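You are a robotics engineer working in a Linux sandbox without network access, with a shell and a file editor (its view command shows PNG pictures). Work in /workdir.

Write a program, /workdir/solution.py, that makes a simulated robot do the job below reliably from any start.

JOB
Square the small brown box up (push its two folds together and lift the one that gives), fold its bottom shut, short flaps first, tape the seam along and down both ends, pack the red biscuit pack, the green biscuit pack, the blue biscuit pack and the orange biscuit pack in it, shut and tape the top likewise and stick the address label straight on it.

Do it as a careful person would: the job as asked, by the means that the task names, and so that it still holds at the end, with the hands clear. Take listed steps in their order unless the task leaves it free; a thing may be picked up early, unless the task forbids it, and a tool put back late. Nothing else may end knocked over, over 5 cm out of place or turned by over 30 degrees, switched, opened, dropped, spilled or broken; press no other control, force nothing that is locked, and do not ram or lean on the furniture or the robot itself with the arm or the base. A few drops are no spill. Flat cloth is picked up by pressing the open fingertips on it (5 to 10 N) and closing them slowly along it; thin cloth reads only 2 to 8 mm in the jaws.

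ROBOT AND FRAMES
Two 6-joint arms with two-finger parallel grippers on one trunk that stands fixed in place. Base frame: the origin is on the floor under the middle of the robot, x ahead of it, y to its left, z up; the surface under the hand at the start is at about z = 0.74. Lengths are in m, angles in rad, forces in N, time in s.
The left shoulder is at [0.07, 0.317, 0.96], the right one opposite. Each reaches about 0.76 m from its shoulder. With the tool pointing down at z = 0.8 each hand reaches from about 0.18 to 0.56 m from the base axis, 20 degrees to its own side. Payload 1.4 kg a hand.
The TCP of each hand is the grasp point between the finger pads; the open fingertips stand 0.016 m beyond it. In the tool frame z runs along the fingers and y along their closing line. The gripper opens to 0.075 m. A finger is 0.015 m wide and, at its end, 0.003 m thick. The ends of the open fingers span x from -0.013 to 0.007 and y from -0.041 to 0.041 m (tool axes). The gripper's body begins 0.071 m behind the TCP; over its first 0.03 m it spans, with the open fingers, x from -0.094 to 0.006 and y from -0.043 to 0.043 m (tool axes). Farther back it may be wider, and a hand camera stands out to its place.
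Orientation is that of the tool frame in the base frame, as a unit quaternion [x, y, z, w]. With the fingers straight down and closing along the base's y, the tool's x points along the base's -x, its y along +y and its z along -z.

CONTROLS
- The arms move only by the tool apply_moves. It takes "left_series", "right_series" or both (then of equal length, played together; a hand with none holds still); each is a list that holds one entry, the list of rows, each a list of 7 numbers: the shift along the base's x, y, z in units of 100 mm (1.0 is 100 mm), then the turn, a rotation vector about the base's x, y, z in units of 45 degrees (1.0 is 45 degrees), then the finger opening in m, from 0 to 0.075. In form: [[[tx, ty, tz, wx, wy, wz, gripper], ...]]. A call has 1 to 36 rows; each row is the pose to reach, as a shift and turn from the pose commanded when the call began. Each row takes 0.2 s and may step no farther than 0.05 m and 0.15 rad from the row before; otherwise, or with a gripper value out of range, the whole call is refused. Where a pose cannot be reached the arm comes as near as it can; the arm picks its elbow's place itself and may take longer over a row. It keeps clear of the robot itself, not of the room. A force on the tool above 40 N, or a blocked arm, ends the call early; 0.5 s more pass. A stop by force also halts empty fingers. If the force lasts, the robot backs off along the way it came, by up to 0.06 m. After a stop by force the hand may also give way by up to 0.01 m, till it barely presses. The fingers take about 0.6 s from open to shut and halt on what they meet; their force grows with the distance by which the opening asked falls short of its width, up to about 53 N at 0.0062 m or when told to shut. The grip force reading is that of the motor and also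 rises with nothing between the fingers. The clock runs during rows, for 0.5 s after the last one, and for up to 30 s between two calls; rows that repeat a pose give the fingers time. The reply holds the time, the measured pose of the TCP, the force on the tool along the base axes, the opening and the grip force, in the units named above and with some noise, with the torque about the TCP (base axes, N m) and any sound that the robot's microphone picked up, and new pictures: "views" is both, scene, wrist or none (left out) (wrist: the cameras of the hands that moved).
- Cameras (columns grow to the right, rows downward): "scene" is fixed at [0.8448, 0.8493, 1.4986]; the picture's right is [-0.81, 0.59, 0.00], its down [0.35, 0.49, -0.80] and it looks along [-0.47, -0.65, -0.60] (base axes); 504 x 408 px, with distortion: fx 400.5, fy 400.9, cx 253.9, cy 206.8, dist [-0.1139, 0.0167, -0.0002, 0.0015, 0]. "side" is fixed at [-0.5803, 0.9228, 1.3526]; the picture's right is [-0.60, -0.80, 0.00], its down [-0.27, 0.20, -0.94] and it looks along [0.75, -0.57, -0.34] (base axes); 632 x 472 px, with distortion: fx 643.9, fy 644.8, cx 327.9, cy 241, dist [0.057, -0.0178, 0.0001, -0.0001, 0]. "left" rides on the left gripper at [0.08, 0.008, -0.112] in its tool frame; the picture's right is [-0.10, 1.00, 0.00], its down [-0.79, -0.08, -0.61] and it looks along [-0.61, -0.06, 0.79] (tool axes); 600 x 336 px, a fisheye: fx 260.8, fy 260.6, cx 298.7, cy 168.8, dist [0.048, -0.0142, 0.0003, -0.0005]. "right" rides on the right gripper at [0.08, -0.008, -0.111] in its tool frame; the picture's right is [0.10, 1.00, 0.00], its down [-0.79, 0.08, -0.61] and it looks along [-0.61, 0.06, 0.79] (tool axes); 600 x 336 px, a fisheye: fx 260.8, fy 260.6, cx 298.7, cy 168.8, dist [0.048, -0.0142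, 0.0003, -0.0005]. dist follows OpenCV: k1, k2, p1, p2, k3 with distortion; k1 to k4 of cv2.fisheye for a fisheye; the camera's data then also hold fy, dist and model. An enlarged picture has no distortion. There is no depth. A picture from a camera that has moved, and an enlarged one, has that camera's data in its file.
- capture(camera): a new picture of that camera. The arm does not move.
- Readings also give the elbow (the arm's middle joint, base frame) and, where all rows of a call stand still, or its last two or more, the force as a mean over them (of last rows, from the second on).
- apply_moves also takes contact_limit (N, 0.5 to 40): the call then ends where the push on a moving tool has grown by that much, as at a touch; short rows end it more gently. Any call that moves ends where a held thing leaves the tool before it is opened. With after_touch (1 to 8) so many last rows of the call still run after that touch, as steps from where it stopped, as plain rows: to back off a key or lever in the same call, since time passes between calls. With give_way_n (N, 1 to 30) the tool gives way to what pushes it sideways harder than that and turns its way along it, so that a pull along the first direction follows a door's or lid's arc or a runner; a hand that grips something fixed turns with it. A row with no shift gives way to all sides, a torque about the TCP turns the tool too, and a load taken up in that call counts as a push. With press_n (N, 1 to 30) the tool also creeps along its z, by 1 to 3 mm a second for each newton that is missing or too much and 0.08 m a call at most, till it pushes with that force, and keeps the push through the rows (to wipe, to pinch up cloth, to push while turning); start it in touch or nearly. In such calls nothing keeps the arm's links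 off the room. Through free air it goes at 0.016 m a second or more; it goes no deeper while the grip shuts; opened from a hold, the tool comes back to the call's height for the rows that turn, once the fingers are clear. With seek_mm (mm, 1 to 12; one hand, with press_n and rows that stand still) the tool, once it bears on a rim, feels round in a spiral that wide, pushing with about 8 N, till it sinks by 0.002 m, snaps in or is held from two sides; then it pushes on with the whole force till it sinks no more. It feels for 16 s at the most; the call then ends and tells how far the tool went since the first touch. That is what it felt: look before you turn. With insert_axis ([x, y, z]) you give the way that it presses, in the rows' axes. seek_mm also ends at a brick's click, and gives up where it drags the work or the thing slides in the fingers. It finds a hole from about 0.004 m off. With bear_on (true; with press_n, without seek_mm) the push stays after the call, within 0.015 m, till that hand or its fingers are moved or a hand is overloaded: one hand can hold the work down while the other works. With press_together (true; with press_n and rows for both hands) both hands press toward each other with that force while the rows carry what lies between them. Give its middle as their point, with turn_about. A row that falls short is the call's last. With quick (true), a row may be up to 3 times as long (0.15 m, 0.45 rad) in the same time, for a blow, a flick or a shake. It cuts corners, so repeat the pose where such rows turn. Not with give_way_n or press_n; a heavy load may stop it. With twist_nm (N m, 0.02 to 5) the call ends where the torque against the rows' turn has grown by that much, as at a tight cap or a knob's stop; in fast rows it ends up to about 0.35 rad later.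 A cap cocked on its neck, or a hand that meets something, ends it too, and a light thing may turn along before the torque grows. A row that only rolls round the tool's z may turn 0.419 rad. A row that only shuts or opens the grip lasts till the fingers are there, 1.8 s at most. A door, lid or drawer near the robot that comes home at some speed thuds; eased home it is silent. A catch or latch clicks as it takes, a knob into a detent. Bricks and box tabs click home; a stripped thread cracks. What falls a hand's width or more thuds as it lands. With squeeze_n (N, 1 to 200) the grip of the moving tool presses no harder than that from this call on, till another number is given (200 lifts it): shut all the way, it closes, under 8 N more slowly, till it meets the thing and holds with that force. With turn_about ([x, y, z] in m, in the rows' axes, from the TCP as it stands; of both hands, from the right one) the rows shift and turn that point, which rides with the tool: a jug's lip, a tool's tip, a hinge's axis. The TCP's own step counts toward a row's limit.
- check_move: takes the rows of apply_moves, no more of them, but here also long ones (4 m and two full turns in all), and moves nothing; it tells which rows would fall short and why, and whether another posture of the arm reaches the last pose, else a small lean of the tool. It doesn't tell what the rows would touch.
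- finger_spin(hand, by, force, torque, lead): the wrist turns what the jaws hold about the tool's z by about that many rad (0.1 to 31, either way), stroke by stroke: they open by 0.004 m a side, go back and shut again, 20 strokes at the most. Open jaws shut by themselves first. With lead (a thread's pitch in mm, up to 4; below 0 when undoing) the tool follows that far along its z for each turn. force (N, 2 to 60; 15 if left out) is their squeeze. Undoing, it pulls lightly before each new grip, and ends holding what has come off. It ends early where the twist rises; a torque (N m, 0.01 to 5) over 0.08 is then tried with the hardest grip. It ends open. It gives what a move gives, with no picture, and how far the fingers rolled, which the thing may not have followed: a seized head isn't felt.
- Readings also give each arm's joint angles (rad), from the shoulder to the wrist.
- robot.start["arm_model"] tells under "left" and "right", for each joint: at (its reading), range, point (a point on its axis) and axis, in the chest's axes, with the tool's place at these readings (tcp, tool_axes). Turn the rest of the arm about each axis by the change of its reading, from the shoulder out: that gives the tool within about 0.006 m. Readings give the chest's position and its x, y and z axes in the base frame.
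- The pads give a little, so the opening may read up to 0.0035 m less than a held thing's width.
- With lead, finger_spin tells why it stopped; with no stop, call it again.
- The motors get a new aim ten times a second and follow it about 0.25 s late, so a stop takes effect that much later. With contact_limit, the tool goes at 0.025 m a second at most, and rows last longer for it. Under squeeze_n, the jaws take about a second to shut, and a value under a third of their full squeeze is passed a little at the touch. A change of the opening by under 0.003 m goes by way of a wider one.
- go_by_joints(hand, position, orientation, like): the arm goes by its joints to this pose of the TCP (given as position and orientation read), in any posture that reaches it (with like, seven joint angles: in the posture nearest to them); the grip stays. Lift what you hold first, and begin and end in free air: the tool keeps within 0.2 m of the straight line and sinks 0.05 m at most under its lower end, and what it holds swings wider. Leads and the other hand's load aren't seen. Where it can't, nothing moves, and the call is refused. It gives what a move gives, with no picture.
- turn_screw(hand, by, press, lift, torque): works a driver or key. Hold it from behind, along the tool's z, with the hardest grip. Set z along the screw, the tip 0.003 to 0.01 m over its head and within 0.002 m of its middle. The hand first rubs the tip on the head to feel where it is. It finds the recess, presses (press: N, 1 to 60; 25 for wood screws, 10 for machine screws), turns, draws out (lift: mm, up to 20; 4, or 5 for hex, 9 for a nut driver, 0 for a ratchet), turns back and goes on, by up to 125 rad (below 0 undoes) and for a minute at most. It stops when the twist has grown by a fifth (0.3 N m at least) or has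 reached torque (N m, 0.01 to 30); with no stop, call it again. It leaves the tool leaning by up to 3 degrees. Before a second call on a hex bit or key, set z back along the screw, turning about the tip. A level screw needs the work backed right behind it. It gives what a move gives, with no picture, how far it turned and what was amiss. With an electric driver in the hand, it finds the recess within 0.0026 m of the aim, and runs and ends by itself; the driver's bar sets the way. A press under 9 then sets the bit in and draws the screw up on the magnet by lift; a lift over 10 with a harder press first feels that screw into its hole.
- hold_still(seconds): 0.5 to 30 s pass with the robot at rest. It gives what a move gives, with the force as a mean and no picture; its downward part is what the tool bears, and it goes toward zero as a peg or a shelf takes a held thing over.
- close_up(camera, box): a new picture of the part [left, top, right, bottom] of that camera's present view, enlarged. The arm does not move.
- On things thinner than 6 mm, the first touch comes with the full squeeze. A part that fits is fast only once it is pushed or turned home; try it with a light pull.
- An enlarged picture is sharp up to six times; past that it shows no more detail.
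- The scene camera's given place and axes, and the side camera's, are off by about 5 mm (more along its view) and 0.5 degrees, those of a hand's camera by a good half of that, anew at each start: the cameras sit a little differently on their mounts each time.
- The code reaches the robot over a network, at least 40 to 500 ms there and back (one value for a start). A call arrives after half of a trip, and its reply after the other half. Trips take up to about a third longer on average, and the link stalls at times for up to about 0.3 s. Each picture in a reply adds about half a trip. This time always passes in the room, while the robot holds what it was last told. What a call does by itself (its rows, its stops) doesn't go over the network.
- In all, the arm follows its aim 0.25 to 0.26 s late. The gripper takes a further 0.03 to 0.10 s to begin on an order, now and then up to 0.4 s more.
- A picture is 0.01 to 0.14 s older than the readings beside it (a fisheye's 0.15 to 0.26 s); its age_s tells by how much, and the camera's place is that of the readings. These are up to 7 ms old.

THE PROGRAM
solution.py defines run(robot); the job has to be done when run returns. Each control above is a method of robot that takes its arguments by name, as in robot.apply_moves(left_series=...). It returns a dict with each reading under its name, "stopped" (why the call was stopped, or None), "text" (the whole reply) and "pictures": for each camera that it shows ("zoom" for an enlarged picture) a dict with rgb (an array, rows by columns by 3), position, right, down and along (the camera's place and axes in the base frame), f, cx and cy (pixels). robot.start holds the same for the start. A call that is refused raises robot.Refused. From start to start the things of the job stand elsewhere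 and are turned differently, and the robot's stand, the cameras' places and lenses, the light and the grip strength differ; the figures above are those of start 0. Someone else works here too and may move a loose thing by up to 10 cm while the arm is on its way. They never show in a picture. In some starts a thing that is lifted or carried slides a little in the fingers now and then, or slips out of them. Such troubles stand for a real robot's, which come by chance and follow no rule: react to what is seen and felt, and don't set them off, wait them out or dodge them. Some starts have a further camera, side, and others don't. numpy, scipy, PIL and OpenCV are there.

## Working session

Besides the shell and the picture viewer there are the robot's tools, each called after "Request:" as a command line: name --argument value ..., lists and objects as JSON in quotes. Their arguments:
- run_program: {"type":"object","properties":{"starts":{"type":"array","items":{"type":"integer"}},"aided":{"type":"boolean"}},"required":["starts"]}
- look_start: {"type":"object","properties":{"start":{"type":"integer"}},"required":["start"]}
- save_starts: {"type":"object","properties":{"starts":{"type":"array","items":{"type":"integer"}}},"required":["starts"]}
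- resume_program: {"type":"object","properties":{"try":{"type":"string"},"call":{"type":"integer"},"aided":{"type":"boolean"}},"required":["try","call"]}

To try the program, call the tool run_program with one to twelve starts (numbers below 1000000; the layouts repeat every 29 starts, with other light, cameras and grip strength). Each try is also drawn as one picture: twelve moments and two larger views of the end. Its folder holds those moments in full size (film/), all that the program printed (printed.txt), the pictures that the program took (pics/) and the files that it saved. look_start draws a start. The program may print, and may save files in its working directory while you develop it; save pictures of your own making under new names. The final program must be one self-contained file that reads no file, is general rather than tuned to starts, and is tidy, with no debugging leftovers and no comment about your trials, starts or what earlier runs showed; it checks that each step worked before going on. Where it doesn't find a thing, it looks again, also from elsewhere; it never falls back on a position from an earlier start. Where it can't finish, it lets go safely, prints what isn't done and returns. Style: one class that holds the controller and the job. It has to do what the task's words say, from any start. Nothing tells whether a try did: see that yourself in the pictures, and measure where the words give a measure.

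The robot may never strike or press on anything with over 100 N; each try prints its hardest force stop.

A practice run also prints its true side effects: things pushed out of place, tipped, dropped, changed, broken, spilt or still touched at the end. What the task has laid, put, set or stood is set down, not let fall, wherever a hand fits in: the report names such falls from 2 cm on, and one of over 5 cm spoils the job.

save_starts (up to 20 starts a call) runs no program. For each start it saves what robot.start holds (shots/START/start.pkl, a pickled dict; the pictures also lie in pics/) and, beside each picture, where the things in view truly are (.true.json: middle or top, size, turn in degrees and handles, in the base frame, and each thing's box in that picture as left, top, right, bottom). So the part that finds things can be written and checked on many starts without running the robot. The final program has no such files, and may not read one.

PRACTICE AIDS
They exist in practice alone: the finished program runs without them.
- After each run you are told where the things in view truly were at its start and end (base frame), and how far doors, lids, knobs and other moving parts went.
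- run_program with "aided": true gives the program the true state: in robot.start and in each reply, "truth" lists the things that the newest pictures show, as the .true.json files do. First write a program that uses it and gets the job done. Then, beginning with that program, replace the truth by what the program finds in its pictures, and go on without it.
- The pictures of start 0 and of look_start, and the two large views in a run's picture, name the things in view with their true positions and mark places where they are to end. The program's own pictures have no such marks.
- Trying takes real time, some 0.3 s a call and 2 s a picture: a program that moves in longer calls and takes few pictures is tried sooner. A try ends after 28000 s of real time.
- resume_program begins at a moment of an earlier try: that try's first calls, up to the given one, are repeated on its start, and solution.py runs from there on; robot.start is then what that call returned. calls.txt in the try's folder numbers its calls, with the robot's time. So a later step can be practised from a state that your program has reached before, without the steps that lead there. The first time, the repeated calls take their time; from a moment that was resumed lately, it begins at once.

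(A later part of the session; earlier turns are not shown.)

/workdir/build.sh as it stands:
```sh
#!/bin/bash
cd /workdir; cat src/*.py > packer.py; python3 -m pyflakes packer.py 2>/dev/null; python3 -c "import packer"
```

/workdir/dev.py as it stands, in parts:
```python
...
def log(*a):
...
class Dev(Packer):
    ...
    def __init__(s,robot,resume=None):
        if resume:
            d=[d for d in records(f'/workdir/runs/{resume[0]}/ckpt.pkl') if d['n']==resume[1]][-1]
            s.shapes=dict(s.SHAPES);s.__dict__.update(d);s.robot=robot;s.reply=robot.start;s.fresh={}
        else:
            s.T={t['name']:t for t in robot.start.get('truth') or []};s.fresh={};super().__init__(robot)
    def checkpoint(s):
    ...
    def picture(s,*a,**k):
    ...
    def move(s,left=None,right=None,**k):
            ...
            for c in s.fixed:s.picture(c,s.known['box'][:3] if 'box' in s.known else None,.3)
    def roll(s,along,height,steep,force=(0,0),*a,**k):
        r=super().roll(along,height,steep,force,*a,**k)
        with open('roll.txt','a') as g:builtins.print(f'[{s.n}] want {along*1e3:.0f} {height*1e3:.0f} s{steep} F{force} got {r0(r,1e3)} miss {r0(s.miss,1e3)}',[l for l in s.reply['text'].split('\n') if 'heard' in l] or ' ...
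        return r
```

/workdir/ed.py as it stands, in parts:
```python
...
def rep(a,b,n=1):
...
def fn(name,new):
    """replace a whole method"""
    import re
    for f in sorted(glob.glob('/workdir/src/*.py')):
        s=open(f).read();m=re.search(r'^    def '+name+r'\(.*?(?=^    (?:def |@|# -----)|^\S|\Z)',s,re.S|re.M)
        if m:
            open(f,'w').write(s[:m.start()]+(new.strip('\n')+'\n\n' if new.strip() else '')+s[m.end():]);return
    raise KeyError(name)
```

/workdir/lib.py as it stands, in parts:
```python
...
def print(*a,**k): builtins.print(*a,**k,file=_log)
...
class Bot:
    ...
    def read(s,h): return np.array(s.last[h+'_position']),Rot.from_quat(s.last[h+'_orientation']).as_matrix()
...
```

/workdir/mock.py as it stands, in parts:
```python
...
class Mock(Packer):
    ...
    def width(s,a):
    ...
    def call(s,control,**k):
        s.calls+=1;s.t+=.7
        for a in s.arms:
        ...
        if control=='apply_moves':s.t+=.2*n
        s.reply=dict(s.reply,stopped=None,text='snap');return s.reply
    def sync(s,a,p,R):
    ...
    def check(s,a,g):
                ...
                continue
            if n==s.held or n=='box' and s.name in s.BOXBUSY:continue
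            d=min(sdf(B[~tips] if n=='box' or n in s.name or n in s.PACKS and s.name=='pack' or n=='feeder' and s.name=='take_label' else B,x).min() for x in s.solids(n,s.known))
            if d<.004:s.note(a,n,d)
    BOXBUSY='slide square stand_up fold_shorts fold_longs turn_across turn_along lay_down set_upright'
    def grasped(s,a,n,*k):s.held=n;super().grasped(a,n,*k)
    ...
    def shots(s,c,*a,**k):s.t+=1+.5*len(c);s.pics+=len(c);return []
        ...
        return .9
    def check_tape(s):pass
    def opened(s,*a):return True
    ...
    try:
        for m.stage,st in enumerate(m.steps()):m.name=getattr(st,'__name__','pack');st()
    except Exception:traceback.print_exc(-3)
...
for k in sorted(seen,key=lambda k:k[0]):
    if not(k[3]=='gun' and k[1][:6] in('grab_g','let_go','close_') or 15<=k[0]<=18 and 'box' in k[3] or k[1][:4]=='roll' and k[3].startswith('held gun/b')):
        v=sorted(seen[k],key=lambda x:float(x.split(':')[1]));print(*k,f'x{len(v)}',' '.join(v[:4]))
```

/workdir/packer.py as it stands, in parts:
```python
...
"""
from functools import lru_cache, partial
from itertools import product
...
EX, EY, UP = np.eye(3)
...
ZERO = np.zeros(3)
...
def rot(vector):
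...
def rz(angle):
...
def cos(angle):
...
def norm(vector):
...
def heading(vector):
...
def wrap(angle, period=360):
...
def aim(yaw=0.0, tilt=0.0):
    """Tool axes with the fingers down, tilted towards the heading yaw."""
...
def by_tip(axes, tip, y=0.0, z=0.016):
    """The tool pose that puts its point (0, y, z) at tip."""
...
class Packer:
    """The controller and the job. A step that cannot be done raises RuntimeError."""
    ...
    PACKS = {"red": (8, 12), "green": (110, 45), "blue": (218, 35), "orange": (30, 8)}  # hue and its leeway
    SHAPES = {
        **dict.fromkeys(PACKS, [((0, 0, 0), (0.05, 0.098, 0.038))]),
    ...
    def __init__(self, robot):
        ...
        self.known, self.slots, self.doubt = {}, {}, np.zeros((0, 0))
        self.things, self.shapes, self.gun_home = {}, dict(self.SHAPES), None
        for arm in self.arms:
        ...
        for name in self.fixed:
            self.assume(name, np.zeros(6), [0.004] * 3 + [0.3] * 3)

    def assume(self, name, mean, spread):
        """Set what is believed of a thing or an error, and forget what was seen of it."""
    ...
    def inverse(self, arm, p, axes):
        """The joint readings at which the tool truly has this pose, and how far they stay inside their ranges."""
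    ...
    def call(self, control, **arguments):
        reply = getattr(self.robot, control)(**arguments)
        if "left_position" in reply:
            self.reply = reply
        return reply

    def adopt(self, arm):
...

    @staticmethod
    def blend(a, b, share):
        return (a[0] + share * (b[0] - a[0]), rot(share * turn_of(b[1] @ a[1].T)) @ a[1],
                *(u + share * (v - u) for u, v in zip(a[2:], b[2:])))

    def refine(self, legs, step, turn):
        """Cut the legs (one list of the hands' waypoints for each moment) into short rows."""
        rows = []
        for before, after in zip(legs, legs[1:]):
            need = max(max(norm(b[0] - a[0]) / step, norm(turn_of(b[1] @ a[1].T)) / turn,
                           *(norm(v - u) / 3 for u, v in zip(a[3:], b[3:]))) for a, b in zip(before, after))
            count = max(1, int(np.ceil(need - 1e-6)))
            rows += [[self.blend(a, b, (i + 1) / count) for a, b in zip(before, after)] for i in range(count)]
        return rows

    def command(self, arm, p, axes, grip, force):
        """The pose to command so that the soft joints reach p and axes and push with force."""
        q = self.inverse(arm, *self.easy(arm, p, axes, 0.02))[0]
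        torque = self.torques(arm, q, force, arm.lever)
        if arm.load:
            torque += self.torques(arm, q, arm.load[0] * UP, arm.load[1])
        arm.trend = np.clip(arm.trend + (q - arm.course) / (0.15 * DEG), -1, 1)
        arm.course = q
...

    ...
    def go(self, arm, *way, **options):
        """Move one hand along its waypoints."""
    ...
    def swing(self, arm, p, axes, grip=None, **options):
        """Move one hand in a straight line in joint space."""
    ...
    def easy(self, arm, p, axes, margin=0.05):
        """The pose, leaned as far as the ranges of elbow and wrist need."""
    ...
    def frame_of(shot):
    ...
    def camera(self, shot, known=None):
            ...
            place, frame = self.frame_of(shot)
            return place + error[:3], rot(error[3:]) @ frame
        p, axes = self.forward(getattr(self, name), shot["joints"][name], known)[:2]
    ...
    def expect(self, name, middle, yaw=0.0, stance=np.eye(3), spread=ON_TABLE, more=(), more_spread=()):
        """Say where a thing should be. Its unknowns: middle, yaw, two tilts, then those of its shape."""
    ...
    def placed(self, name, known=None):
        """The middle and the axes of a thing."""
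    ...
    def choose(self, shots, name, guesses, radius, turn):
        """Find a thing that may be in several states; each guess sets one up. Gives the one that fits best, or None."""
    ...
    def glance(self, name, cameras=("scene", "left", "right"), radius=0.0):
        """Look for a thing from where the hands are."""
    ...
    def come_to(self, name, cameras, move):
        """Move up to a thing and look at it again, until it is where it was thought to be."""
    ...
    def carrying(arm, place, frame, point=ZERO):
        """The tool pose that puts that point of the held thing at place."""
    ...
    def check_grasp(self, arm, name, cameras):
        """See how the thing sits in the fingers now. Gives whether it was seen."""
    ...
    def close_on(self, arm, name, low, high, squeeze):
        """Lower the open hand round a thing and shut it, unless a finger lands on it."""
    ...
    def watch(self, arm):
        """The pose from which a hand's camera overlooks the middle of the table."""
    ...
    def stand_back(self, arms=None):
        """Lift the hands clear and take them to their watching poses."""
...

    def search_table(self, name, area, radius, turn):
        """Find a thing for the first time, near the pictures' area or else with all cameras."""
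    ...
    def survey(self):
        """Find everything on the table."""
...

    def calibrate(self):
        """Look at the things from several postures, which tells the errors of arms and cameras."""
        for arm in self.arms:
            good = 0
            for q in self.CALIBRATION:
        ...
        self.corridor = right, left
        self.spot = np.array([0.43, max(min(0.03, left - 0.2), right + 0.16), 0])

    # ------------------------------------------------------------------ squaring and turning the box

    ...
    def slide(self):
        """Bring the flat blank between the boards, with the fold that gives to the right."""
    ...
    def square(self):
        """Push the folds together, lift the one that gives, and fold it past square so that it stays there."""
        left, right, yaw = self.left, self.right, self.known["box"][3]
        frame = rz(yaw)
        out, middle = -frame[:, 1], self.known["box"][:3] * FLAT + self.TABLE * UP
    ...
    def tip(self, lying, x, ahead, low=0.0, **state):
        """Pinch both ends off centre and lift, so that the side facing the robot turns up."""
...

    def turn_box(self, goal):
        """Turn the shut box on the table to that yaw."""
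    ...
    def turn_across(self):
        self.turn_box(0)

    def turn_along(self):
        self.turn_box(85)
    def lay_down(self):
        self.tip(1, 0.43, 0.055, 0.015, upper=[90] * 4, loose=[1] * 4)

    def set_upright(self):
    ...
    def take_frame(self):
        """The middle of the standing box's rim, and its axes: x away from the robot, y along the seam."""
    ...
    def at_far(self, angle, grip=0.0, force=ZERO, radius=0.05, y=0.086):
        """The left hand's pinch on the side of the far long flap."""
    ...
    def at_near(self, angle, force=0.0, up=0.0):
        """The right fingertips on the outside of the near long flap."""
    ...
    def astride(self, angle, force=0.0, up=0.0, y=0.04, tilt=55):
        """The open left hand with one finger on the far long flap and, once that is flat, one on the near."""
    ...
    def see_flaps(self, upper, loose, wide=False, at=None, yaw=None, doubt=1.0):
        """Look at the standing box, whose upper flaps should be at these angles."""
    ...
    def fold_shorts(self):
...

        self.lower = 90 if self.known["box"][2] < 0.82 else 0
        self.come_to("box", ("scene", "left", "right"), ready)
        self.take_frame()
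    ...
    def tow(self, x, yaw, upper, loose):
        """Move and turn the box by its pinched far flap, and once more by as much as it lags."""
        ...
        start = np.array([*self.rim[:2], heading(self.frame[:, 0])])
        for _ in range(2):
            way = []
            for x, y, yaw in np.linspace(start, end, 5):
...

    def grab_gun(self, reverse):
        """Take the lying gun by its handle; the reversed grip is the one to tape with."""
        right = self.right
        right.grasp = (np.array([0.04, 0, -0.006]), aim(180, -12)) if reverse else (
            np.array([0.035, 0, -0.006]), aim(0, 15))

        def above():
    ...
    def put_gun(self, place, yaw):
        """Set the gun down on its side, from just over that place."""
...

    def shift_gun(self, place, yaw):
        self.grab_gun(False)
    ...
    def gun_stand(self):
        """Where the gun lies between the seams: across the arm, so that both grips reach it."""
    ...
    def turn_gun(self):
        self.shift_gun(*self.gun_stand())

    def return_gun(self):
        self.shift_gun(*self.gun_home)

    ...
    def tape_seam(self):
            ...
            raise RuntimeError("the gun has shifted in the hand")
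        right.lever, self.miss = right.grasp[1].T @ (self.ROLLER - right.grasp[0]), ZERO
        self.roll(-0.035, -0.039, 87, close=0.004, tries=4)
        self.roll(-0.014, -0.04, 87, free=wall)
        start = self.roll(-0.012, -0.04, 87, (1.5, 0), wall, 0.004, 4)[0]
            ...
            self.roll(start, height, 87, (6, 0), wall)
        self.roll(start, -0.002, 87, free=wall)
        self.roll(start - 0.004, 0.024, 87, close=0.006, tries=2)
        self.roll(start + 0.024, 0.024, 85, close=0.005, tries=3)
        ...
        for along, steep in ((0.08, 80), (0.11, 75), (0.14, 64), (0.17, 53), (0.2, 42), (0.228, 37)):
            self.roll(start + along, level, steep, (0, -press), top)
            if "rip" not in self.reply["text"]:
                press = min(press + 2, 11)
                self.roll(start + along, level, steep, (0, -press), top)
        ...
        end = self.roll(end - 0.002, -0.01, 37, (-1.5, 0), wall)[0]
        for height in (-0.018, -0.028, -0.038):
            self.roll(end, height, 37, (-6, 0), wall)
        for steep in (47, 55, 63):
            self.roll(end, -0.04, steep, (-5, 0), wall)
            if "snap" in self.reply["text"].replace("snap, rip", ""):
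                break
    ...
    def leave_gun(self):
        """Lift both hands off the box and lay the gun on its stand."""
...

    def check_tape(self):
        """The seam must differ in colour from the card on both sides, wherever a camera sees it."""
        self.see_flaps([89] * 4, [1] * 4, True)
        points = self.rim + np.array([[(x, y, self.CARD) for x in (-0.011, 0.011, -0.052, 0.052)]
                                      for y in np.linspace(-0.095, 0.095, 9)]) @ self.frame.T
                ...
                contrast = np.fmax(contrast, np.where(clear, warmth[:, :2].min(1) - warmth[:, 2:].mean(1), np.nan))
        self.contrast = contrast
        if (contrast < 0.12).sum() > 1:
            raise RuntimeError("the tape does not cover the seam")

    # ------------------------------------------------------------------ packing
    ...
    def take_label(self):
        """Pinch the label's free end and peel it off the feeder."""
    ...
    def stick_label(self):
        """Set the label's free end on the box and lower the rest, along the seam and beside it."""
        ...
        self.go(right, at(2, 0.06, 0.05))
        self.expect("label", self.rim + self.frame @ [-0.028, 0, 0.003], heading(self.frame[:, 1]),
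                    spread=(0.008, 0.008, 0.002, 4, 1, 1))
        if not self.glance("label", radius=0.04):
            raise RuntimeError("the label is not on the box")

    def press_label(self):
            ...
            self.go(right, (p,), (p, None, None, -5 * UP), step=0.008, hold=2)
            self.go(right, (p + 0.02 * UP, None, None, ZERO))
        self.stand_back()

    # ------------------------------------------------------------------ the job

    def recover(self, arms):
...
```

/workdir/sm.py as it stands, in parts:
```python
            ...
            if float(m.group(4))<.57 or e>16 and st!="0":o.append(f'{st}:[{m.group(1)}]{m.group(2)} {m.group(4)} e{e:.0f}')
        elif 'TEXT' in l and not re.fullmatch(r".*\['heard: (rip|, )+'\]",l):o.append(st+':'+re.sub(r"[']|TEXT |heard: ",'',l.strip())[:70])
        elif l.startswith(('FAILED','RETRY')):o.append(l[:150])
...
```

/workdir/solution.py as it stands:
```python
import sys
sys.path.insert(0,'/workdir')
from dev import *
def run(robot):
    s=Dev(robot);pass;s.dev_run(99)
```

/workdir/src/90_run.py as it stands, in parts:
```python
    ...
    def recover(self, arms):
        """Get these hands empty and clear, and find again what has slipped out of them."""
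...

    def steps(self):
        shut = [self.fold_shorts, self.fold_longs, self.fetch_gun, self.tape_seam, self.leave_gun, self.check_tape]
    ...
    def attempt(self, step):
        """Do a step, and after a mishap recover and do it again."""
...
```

```bash
cd /workdir && python3 - <<'E'
from ed import *
rep("self.assume(name, np.zeros(6), [0.004] * 3 + [0.3] * 3)","self.assume(name, np.zeros(6), [0.004, 0.004, 0.008] + [0.35] * 3)")
rep("return place + error[:3], rot(error[3:]) @ frame","return place + self.frame_of(self.lenses[name])[1] @ error[:3], rot(error[3:]) @ frame")
rep('''        if "left_position" in reply:
            self.reply = reply
''','''        if "left_position" in reply:
            self.reply = reply
        self.heard += re.findall(r"\\b(?:rip|snap)\\b", reply["text"])
''')
rep("from functools import","import re\nfrom functools import")
rep("self.things, self.shapes, self.gun_home = {}, dict(self.SHAPES), None","self.things, self.shapes, self.heard, self.gun_home = {}, dict(self.SHAPES), [], None")
rep('''    SHAPES = {''','''    STATES = {"flat": dict(lying=-1, rack=-88), "tube": dict(lying=-1), "standing": {}, "upright": dict(lower=90),
              "shut": dict(upper=[90] * 4), "lying": dict(lying=1, upper=[90] * 4)}
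    SHAPES = {''')
rep('''    def search_table(self''','''    def review(self, *states):
        """Look for the box anew, in any of these states. Gives the number of the one that it is in."""
        at, yaw = self.known["box"][:3], self.known["box"][3]
        guesses = [partial(self.expect_box, at, yaw, **state) for state in states]
        best = self.choose(self.shots((*self.fixed, "left", "right"), at, 0.28), "box", guesses, 0.14, 40)
        if best is None:
            raise RuntimeError("cannot find the box")
        self.take_frame()
        return best

    def has_become(self, before, after):
        return self.review(self.STATES[before], self.STATES[after]) == 1

    def search_table(self''')
rep('''        self.tip(1, 0.43, 0.055, 0.015, upper=[90] * 4, loose=[1] * 4)
''','''        self.turn_box(0)
        self.tip(1, 0.43, 0.055, 0.015, upper=[90] * 4, loose=[1] * 4)
''')
fn('turn_across','');fn('turn_along','')
rep('''        """Push the folds together, lift the one that gives, and fold it past square so that it stays there."""
''','''        """Push the folds together, lift the one that gives, and fold it past square so that it stays there."""
        self.slide()
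''')
fn('fold_longs','''
    def review_flaps(self):
        """Look for the standing box anew, with its upper flaps anywhere."""
        self.review(*[dict(upper=upper, lower=self.lower, loose=[8] * 4) for upper in (
            (0, 0, 0, 0), (0, 30, 0, 30), (0, 62, 0, 62), (30, 80, 0, 80), (30, 86, 50, 86), (50, 88, 50, 88), [89] * 4)])

    def pinch_far(self, angle):
        left = self.left
        self.move([self.at_far(angle + 15, 0.045, radius=0.09, y=0.16), self.at_far(angle, 0.045, radius=0.07, y=0.15)],
                  (self.rim + [-0.06, -0.2, 0.12], aim(10, 30)))
        self.go(left, self.at_far(angle, 0.045), step=0.01)
        self.go(left, self.at_far(angle), hold=4, squeeze_n=30)
        if not 0.001 < self.width(left) < 0.008:
            raise RuntimeError("missed the far flap")

    def fold_far(self):
        """Fold the pinched far flap halfway, while the right hand keeps both short flaps down."""
        left, right = self.arms
        self.tow(0.41, 28, (0, 67, 0, 67), (3, 8, 3, 8))
        p, axes = by_tip(self.frame @ aim(-85, -33.5), self.rim + self.frame @ [-0.025, 0.055, 0])
        above = [(p + 0.06 * UP, rot(-6 * self.frame[:, 1]) @ axes, 0, ZERO),
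                 (p + 0.11 * UP - 0.01 * self.frame[:, 0], rot(-18 * self.frame[:, 1]) @ axes, 0)]
        self.go(right, *above[::-1])
        self.go(right, (p - 0.006 * UP, axes, 0, -2 * UP), step=0.01)
        self.go(left, *[self.at_far(angle, 0, -3 * UP) for angle in (0, 15, 30, 43)], step=0.008, turn=3.4)
        self.go(right, *above, (self.rim + [-0.02, -0.17, 0.13], aim(60, 50)), step=0.015)

    def fold_near(self, begun):
        """Push the near flap flat from the angle begun, and then the far one."""
        left, right = self.arms
        self.go(left, *[self.at_far(angle, 0, -3 * UP) for angle in (50, 55)], step=0.008, turn=3.4)
        self.tow(0.44, self.taping_yaw, (55, 87, begun, 87), (6, 4, 3, 4))
        away, angles = self.frame[:, 0], [angle for angle in (0, 10, 20, 30, 45, 60, 75, 90) if angle > begun - 10]
        self.go(right, self.at_near(begun - 25, up=0.04), self.at_near(begun - 20), step=0.015)
        self.move([self.at_far(np.interp(angle, [35, 60], [55, 50]), 0, -3 * UP - 5 * cos(angle) * (angle > 0) * away)
                   for angle in angles],
                  [self.at_near(angle, 6 * (angle > 0)) for angle in angles], step=0.008)
        self.go(right, (None, None, None, -9 * UP))
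        self.go(left, self.at_far(50), self.at_far(40), *[self.at_far(38, 0.03)] * 3,
                self.at_far(38, 0.03, radius=0.08, y=0.14), step=0.01)
        self.go(left, self.astride(25, up=0.05, y=0.1), step=0.012)
        self.see_flaps((32, 90, 88, 90), (8, 2, 4, 2))
        if self.known["box"][9] < 78:
            raise RuntimeError("the near flap is not down")
        self.go(left, self.astride(25, up=0.04), self.astride(25), step=0.012)
        self.go(left, *[self.astride(*step) for step in ((36, 1), (48, 2), (60, 3.5), (75, 5), (90, 6), (90, 11))],
                step=0.008)
        self.go(right, (right.aim[0] + 0.04 * UP - 0.03 * away, None, None, ZERO),
                (self.rim + [-0.02, -0.22, 0.08], aim(60, 45)))

    def fold_longs(self):
        """Fold the long flaps over the short ones, and end with the left hand holding both down."""
        far, _, near, _ = self.known["box"][7:11]
        if min(far, near) > 75:
            self.turn_box(self.taping_yaw)
            self.swing(self.right, *self.watch(self.right))
            self.swing(self.left, *self.astride(90, up=0.05, tilt=28)[:3])
        else:
            self.pinch_far(far)
            if near < 15:
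                self.fold_far()
            self.fold_near(0 if near < 15 else near)
        self.go(self.left, self.astride(90, 11, tilt=28), self.astride(90, 20, tilt=28))
        if not self.see_flaps([88] * 4, (4, 2, 4, 2)) or min(self.known["box"][[7, 9]]) < 80:
            raise RuntimeError("the long flaps are not flat")
''')
rep('''right + 0.16), 0])
''','''right + 0.16), 0])
        self.taping_yaw = 60 + 100 * max(0, self.spot[1] - 0.03)
''')
rep('''        self.lower = 90 if self.known["box"][2] < 0.82 else 0
''','''        self.lower, self.taped = 90 if self.known["box"][2] < 0.82 else 0, False
''')
# ---- gun
fn('grab_gun','''
    @staticmethod
    def gun_grasp(reverse):
        """The tool's pose in the gun's frame; the reversed grip is the one to tape with."""
        return (np.array([0.04, 0, -0.006]), aim(180, -12)) if reverse else (np.array([0.035, 0, -0.006]), aim(0, 15))

    def gun_margin(self, reverse, place, frame):
        return self.inverse(self.right, *self.carrying(SimpleNamespace(grasp=self.gun_grasp(reverse)), place, frame))[1]

    def grab_gun(self, reverse):
        """Take the lying gun by its handle."""
        right = self.right
        right.grasp = self.gun_grasp(reverse)

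        def above():
            p, axes = self.carrying(right, *self.placed("gun"))
            self.swing(right, *self.easy(right, p + 0.06 * UP, axes), 0.055)

        self.come_to("gun", ("scene", "right"), above)
        self.close_on(right, "gun", 0.017, 0.03, 200)
        self.grasped(right, "gun", 4, np.array([0.1175, 0.0255, 0]))
''')
fn('shift_gun','''
    def shift_gun(self, place, yaw, close):
        """Bring the lying gun to that place, with a grip that reaches both, if need be by way of its stand."""
        right, (start, frame) = self.right, self.placed("gun")
        turn = wrap(yaw - heading(frame[:, 0]))
        if norm(place - start) < close and abs(turn) < 500 * close:
            return
        reverse = self.gun_margin(False, start, frame) < min(0.05, self.gun_margin(True, start, frame))
        if self.gun_margin(reverse, place, rz(yaw)) < 0 and abs(wrap(yaw - self.gun_stand()[1])) > 1:
            self.turn_gun()
            return self.shift_gun(place, yaw, close)
        self.grab_gun(reverse)
        start, frame = self.placed("gun")
        self.gun_home = self.gun_home or (start, heading(frame[:, 0]))
        self.go(right, self.carrying(right, start + 0.035 * UP, frame), step=0.015)
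        self.swing(right, *self.carrying(right, place + 0.035 * UP, rz(yaw)), step=0.015, turn=4.6)
        self.check_grasp(right, "gun", ("scene", "right"))
        self.put_gun(place, yaw)
''')
rep("self.shift_gun(*self.gun_stand())","self.shift_gun(*self.gun_stand(), 0.03)")
rep("self.shift_gun(*self.gun_home)","""for _ in range(2):
            self.shift_gun(*self.gun_home, 0.015)""")
rep('''        right = self.right
        self.grab_gun(True)
''','''        right = self.right
        self.turn_gun()
        self.grab_gun(True)
''')
rep('''        self.roll(start, -0.002, 87, free=wall)
''','''        begun, self.heard = self.heard[-1:] == ["rip"], []
        self.roll(start, -0.002, 87, free=wall)
''')
rep('''right.grasp[0]), ZERO
        self.roll(''','''right.grasp[0]), ZERO
        self.heard = []
        self.roll(''')
rep('''            if "rip" not in self.reply["text"]:
''','''            if len(self.heard) == count:
''')
rep('''            self.roll(start + along, level, steep, (0, -press), top)
            if len''','''            count = len(self.heard)
            self.roll(start + along, level, steep, (0, -press), top)
            if len''')
rep('''        for height in (-0.018, -0.028, -0.038):
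            self.roll(end, height, 37, (-6, 0), wall)
''','''        count = len(self.heard)
        for height in (-0.018, -0.028, -0.038):
            self.roll(end, height, 37, (-6, 0), wall)
        self.taped = begun and "snap" not in self.heard[:count + 1] and len(self.heard) > count
''')
rep('''if "snap" in self.reply["text"].replace("snap, rip", ""):''','''if self.heard[-1:] == ["snap"]:''')
rep('''    def check_tape(self):
        """The seam must differ in colour from the card on both sides, wherever a camera sees it."""
        self.see_flaps([89] * 4, [1] * 4, True)
''','''    def seam_covered(self):
        """The seam must differ in colour from the card on both sides, wherever a camera sees it."""
''')
rep('''        self.contrast = contrast
        if (contrast < 0.12).sum() > 1:
            raise RuntimeError("the tape does not cover the seam")
''','''        return (contrast < 0.12).sum() < 2

    def is_sealed(self):
        self.review_flaps()
        return self.taped and self.seam_covered()

    def seal(self):
        """Fold the long flaps and tape them."""
        self.fold_longs()
        self.attempt(self.fetch_gun, arms=[self.right])
        self.tape_seam()
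        self.leave_gun()
        self.see_flaps([89] * 4, [1] * 4, True)
        if not (self.taped and self.seam_covered()):
            raise RuntimeError("the tape does not run from end to end")
''')
rep('''        self.expect("label", self.rim + self.frame @ [-0.028, 0, 0.003], heading(self.frame[:, 1]),
                    spread=(0.008, 0.008, 0.002, 4, 1, 1))
        if not self.glance("label", radius=0.04):
            raise RuntimeError("the label is not on the box")
''','''
    def is_labelled(self):
        self.expect("label", self.rim + self.frame @ [-0.028, 0, 0.003], heading(self.frame[:, 1]),
                    spread=(0.008, 0.008, 0.002, 4, 1, 1))
        return self.glance("label", radius=0.04)

    def label(self):
        self.take_label()
        self.stick_label()
        if not self.is_labelled():
            raise RuntimeError("the label is not on the box")
''')
rep('''            self.go(right, (p + 0.02 * UP, None, None, ZERO))
        self.stand_back()
''','''            self.go(right, (p + 0.02 * UP, None, None, ZERO))
        self.stand_back()
        if abs(wrap(heading(frame[:, 0]) - heading(self.frame[:, 1]))) > 8:
            print("Not done: the label is on the box, but not straight.")
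''')
rep('''    def calibrate(self):
        """Look at the things from several postures, which tells the errors of arms and cameras."""
''','''    def calibrate(self):
        """Look at the things from several postures, which tells the errors of arms and cameras."""
        self.survey()
''')
s=open('src/90_run.py').read();s=s[:s.index('    def steps(self):')]+'''    def attempt(self, step, done=None, arms=None):
        """Do a step. After a mishap recover, look whether it is done all the same, and try again."""
        for tries in range(4):
            try:
                if tries:
                    self.recover(arms or self.arms)
                    if done and done():
                        return
                return step()
            except (RuntimeError, self.robot.Refused) as trouble:
                self.report(trouble)
        raise RuntimeError("giving up after four tries")

    def report(self, trouble):
        print("Trouble:", trouble)

    def tasks(self):
        """What is to be done, the step that does it, and the look that tells whether a second try is needed."""
        def shut(part):
            return [(f"fold the short {part} flaps", self.fold_shorts, self.review_flaps),
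                    (f"shut and tape the {part}", self.seal, self.is_sealed)]

        return [("find the things", self.calibrate),
                ("square the box up", self.square, partial(self.has_become, "flat", "tube")),
                ("stand it on end", self.stand_up, partial(self.has_become, "tube", "standing")),
                ("lay the tape gun ready", self.turn_gun),
                *shut("bottom"),
                ("lay the box down", self.lay_down, partial(self.has_become, "shut", "lying")),
                ("set it upright", self.set_upright, partial(self.has_become, "lying", "upright")),
                *[(f"pack the {place[0]} pack", partial(self.pack, *place))
                  for place in zip(self.PACKS, (True, True, False, False), (1, -1, 1, -1))],
                *shut("top"),
                ("put the tape gun back", self.return_gun),
                ("turn the box for the label", partial(self.turn_box, 85), self.review_flaps),
                ("stick the label on", self.label, self.is_labelled),
                ("press the label on", self.press_label)]

    def run(self):
        tasks = self.tasks()
        try:
            while tasks:
                self.attempt(*tasks[0][1:])
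                tasks.pop(0)
        except RuntimeError:
            print("Not done:", "; ".join(task[0] for task in tasks))
            with suppress(RuntimeError, self.robot.Refused):
                self.recover(self.arms)
            with suppress(RuntimeError, self.robot.Refused):
                if self.gun_home:
                    self.return_gun()
                self.stand_back()


def run(robot):
    Packer(robot).run()
'''
open('src/90_run.py','w').write(s)
rep("from functools import","from contextlib import suppress\nfrom functools import")
s=open('dev.py').read()
a=s.index("    def check_tape(s):");b=s.index("    def roll(s")
s=s[:a]+'''    def seam_covered(s):
        r=super().seam_covered();log('  seam',r,'taped',s.taped,''.join(x[0] for x in s.heard));return r
    stage=0;troubles=0;limit=5
    def report(s,e):
        tb=[f'{f.name}:{f.lineno}' for f in traceback.extract_tb(e.__traceback__)][1:]
        log(f'RETRY [{s.n}]',str(e)[:70],' '.join(tb[:4]));s.troubles+=1;s.checkpoint()
        if s.troubles>s.limit:raise Exception('too much trouble')
    def dev_run(s,until=99,first=None):
        tasks=s.tasks()
        try:
            if first:first()
            while s.stage<min(len(tasks),until):
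                s.checkpoint();log(f'== {s.stage} {tasks[s.stage][0]} call {s.n} t={s.reply["time"]:.0f}')
                s.attempt(*tasks[s.stage][1:]);s.stage+=1
            s.checkpoint();log(f'== end call {s.n} t={s.reply["time"]:.0f}')
        except Exception as e:
            log('FAILED',repr(e),[f'{f.name}:{f.lineno}' for f in traceback.extract_tb(e.__traceback__)][1:]);print('FAILED',repr(e))
            s.checkpoint()
            for c in s.fixed:s.picture(c,s.known['box'][:3] if 'box' in s.known else None,.3)
    def fetch_gun(s):s.checkpoint();log(f'  -- fetch_gun call {s.n}');super().fetch_gun()
    def tape_seam(s):s.checkpoint();log(f'  -- tape_seam call {s.n}');super().tape_seam()
'''+s[b:]
s=s.replace("s.shapes=dict(s.SHAPES);s.__dict__","s.shapes=dict(s.SHAPES);s.heard=[];s.__dict__")
open('dev.py','w').write(s)
s=open('mock.py').read()
s=s.replace("for m.stage,st in enumerate(m.steps()):m.name=getattr(st,'__name__','pack');st()","for m.stage,(_,st,*_) in enumerate(m.tasks()):m.name=getattr(st,'func',st).__name__;st()")
s=s.replace("15<=k[0]<=18","8<=k[0]<=11").replace("text='snap');","text='rip');s.heard.append('rip');").replace("def check_tape(s):pass","def seam_covered(s):return True\n    def attempt(s,st,*a,**k):st()")
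s=s.replace("s.name in s.BOXBUSY","(s.name in s.BOXBUSY or 'fold_longs' in [f.name for f in traceback.extract_stack()])").replace("turn_across turn_along","turn_box").replace("s.name=='take_label'","s.name=='label'")
open('mock.py','w').write(s)
s=open('sm.py').read().replace("elif 'contrast' in l:o.append('tape %.2f'%min(float(x) for x in re.findall(r'-?\\d+\\.\\d*',l)))","elif l.startswith('  seam'):o.append(l.strip())").replace("(rip|, )+","(rip|snap|, )+")
open('sm.py','w').write(s)
E
./build.sh;  (timeout 280 python3 mock.py 0 2 7 > /tmp/m1 2>&1 & timeout 280 python3 mock.py 8 9 10 > /tmp/m2 2>&1; wait); cat /tmp/m1 /tmp/m2 | grep -v "^1 square" | cut -c1-120 | head -30
```

```text
1 drag:856 r lean x1 2:-10
1 drag:857 r lean x1 2:-10
1 drag:858 r lean x1 2:-9
7 tip:951 r gun x1 7:-6
7 tip:952 r gun x1 7:-4
9 above:1359 l leaflet x1 2:-18
9 close_on:740 l leaflet x1 2:-34
9 close_on:742 l leaflet x1 2:-6
11 above:1359 l leaflet x1 2:-6
11 close_on:740 l leaflet x1 2:-1
11 close_on:742 l leaflet x1 2:-1
```

```bash
cd /workdir && ls && cat build.sh full.sh res.sh && wc -l src/*.py packer.py && cat dev.py
```

```text
__pycache__
body.py
build.sh
cal0.pkl
cal0.py
cal2.pkl
design.pkl
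dev.py
ds.py
ed.py
err.pkl
full.sh
hand.py
jfit.py
job.py
kin.py
l.sh
lay.py
lib.py
mock.py
mont.py
mv.py
old
packer.py
packopt.py
pics
reach.py
reach2.py
refit.py
res.sh
runs
shots
show.py
sm.py
solution.py
src
start0
stroke045.py
t_cal.py
t_cal2.py
t_design.py
t_err.py
t_find.py
t_fing.py
t_gun.py
t_reg.py
t_reg2.py
tr.py
v.sh
vis.py
#!/bin/bash
cd /workdir; cat src/*.py > packer.py; python3 -m pyflakes packer.py 2>/dev/null; python3 -c "import packer"
#!/bin/bash
cat > /workdir/solution.py <<F
import sys
sys.path.insert(0,'/workdir')
from dev import *
def run(robot):
    s=Dev(robot);${2:-pass};s.dev_run(${1:-99})
F
#!/bin/bash
# res.sh run call [until] [extra python]
cat > /workdir/solution.py <<E
import sys
sys.path.insert(0,'/workdir')
from dev import *
def run(robot):
    s=Dev(robot,('$1',$2));${4:-pass};s.dev_run(${3:-99})
E
   329 src/10_base.py
    55 src/20_vision.py
    85 src/25_shapes.py
   130 src/30_fit.py
   154 src/35_find.py
    92 src/40_start.py
   141 src/50_box.py
   142 src/60_flaps.py
   197 src/70_tape.py
   200 src/80_pack.py
    77 src/90_run.py
  1602 packer.py
  3204 total
"""development wrapper: log, truth, saved pictures, checkpoints"""
import sys,os,pickle,builtins,json,time,traceback,copy
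sys.path.insert(0,'/workdir')
import numpy as np,cv2
from packer import *
np.set_printoptions(precision=3,suppress=True,linewidth=200)
N='small brown box'
def log(*a):
    with open('log.txt','a') as f:builtins.print(*a,file=f)
def pack_shot(sh):
    d={k:v for k,v in sh.items() if k not in('rgb','work')};d['png']=cv2.imencode('.png',sh['rgb'])[1];return d
def unpack_shot(d):
    d=dict(d);d['rgb']=cv2.imdecode(d.pop('png'),1);return d
def records(f):
    with open(f,'rb') as f:
        while True:
            try:yield pickle.load(f)
            except EOFError:return
def kabsch(A,B):
    a,b=A.mean(0),B.mean(0);U,S,V=np.linalg.svd((B-b).T@(A-a));R=U@np.diag([1,1,np.linalg.det(U@V)])@V
    return R,b-R@a
def r0(v,k=1):return '['+' '.join(f'{x*k:.0f}' for x in v)+']'
def r1(v,k=1):return '['+' '.join(f'{x*k:.1f}' for x in v)+']'
def true_box(T):
    th=[(180-v['now'] if 'back' in n else v['now']) for n,v in T.items() if n.endswith(' wall')]
    th=th[0] if th else 90
    e=np.array([cos(th),sin(th),0]);n=np.array([sin(th),-cos(th),0])
    W={'front':-.075*e-.00175*EY,'back':.075*e+.00175*EY,'right':.11*EX+.00175*n,'left':-.11*EX-.00175*n};A=[];B=[]
    for w,c in W.items():
        k=N if w=='front' else f'{N} {w} wall'
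        if k in T:A.append(c);B.append(T[k]['centre'])
        for f,sg in(('bottom',1),('top',-1)):
            k=f'{N} {w} {f} flap'
            if k in T:A.append(c+sg*UP*(.048 if w in('front','back') else .0445));B.append(T[k]['pivot'])
    if len(A)<3:return None
    R,c=kabsch(np.array(A),np.array(B))
    return c,R,th,' '.join(f"{n[16].upper()}{n.split()[4][0]}={v['now']:.0f}" for n,v in sorted(T.items()) if n.endswith('flap'))
TRUE={'gun':'red tape gun','feeder':'address label','label':'address label',**{c:c+' biscuit pack' for c in Packer.PACKS}}
class Dev(Packer):
    n=0;verbose=True
    def __init__(s,robot,resume=None):
        if resume:
            d=[d for d in records(f'/workdir/runs/{resume[0]}/ckpt.pkl') if d['n']==resume[1]][-1]
            s.shapes=dict(s.SHAPES);s.heard=[];s.__dict__.update(d);s.robot=robot;s.reply=robot.start;s.fresh={}
        else:
            s.T={t['name']:t for t in robot.start.get('truth') or []};s.fresh={};super().__init__(robot)
    def checkpoint(s):
        with open('ckpt.pkl','ab') as f:pickle.dump(dict({k:v for k,v in s.__dict__.items() if k not in('robot','fresh')},n=s.n),f)
    def call(s,control,**k):
        r=super().call(control,**k);s.n+=1
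        if control not in('capture','close_up'):s.fresh={}
        if r.get('truth'):s.fresh.update({t['name']:t for t in r['truth']});s.T.update(s.fresh)
        extra=[l for l in r['text'].split('\n') if l and not l.startswith(('time','left_','right_','chest','left joints','right joints','stops so far'))]
        if extra and control not in('capture','close_up'):log(f'  [{s.n}] TEXT',str(extra)[:230])
        return r
    def picture(s,*a,**k):
        sh=super().picture(*a,**k);sh['n']=s.n
        with open('shots.pkl','ab') as f:pickle.dump((pack_shot(sh),s.fresh),f)
        return sh
    def versus(s,name):
        k=s.known[name];t=s.fresh.get(TRUE.get(name,name))
        if name=='box':
            b=true_box(s.fresh);me=f'at {r0(k[:3],1e3)} ypr {r0(k[3:6])} rack {k[6]:.0f} up {r0(k[7:11])}'
            if not b:return me
            return f'{me} | err {r0(k[:3]-b[0],1e3)} yaw {wrap(k[3]-heading(b[1][:,0])-90,180):.1f} th {b[2]:.0f} {b[3]}'
        me=f'at {r0(k[:3],1e3)} ypr {r0(k[3:6])}'
        if not t:return me
        p,R=s.placed(name)
        if name=='gun':
            H=np.array(t['handles'][0]);return f'{me} | err {r1(p-H,1e3)} c {r1((t["centre"]-p)@R,1e3)}'
        return f'{me} | err {r1(p-t["centre"],1e3)} yaw {wrap(heading(R[:,0])-t["yaw"]-90*(name!="pack board"),180):.1f} tilt {t.get("tilt")}'
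    def find(s,shots,name,*a,**k):
        before=(dict(s.known),s.doubt.copy(),dict(s.things));t=time.process_time();s.best=0
        r=super().find(shots,name,*a,**k)
        with open('finds.pkl','ab') as f:pickle.dump(dict(n=s.n,name=name,shots=[x['n'] for x in shots],a=a,before=before,known=s.known,slots=s.slots,things=dict(s.things),r=r),f)
        log(f'  [{s.n}] find {name} {"".join(x["name"][0] for x in shots)} {r:.2f}'+('' if r else f' (best {s.best:.2f})')+f' {time.process_time()-t:.0f}s',s.versus(name))
        return r
    def fit(s,shots,names,least=0):
        r=super().fit(shots,names,least);s.best=max(getattr(s,'best',0),r)
        if len(names)>1:log(f'  [{s.n}] fit {shots[0]["name"]} {r:.2f}')
        return r
    def move(s,left=None,right=None,**k):
        try:super().move(left,right,**k)
        finally:
            f=next(f for f in reversed(traceback.extract_stack()[:-1]) if f.name not in('move','go','both','swing','<lambda>'))
            o=[]
            for a,w in zip(s.arms,(left,right)):
                if w is not None:
                    p,R=s.pose(a);m=s.inverse(a,*a.aim[:2])[1]
                    o.append(f'{a.name[0].upper()} {r0(p,1e3)} e{r0(p-a.aim[0],1e3)} {norm(turn_of(R@a.aim[1].T)):.0f}° w{s.width(a)*1e3:.0f} F{r0(s.reply[a.name+"_contact_force"])}'+(f' m{m:.2f}' if m<.03 else ''))
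            with open('moves.txt','a') as g:builtins.print(f'[{s.n}] {f.name}:{f.lineno}',*o,file=g)
    def seam_covered(s):
        r=super().seam_covered();log('  seam',r,'taped',s.taped,''.join(x[0] for x in s.heard));return r
    stage=0;troubles=0;limit=5
    def report(s,e):
        tb=[f'{f.name}:{f.lineno}' for f in traceback.extract_tb(e.__traceback__)][1:]
        log(f'RETRY [{s.n}]',str(e)[:70],' '.join(tb[:4]));s.troubles+=1;s.checkpoint()
        if s.troubles>s.limit:raise Exception('too much trouble')
    def dev_run(s,until=99,first=None):
        tasks=s.tasks()
        try:
            if first:first()
            while s.stage<min(len(tasks),until):
                s.checkpoint();log(f'== {s.stage} {tasks[s.stage][0]} call {s.n} t={s.reply["time"]:.0f}')
                s.attempt(*tasks[s.stage][1:]);s.stage+=1
            s.checkpoint();log(f'== end call {s.n} t={s.reply["time"]:.0f}')
        except Exception as e:
            log('FAILED',repr(e),[f'{f.name}:{f.lineno}' for f in traceback.extract_tb(e.__traceback__)][1:]);print('FAILED',repr(e))
            s.checkpoint()
            for c in s.fixed:s.picture(c,s.known['box'][:3] if 'box' in s.known else None,.3)
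    def fetch_gun(s):s.checkpoint();log(f'  -- fetch_gun call {s.n}');super().fetch_gun()
    def tape_seam(s):s.checkpoint();log(f'  -- tape_seam call {s.n}');super().tape_seam()
    def roll(s,along,height,steep,force=(0,0),*a,**k):
        r=super().roll(along,height,steep,force,*a,**k)
        with open('roll.txt','a') as g:builtins.print(f'[{s.n}] want {along*1e3:.0f} {height*1e3:.0f} s{steep} F{force} got {r0(r,1e3)} miss {r0(s.miss,1e3)}',[l for l in s.reply['text'].split('\n') if 'heard' in l] or '',file=g)
        return r
```

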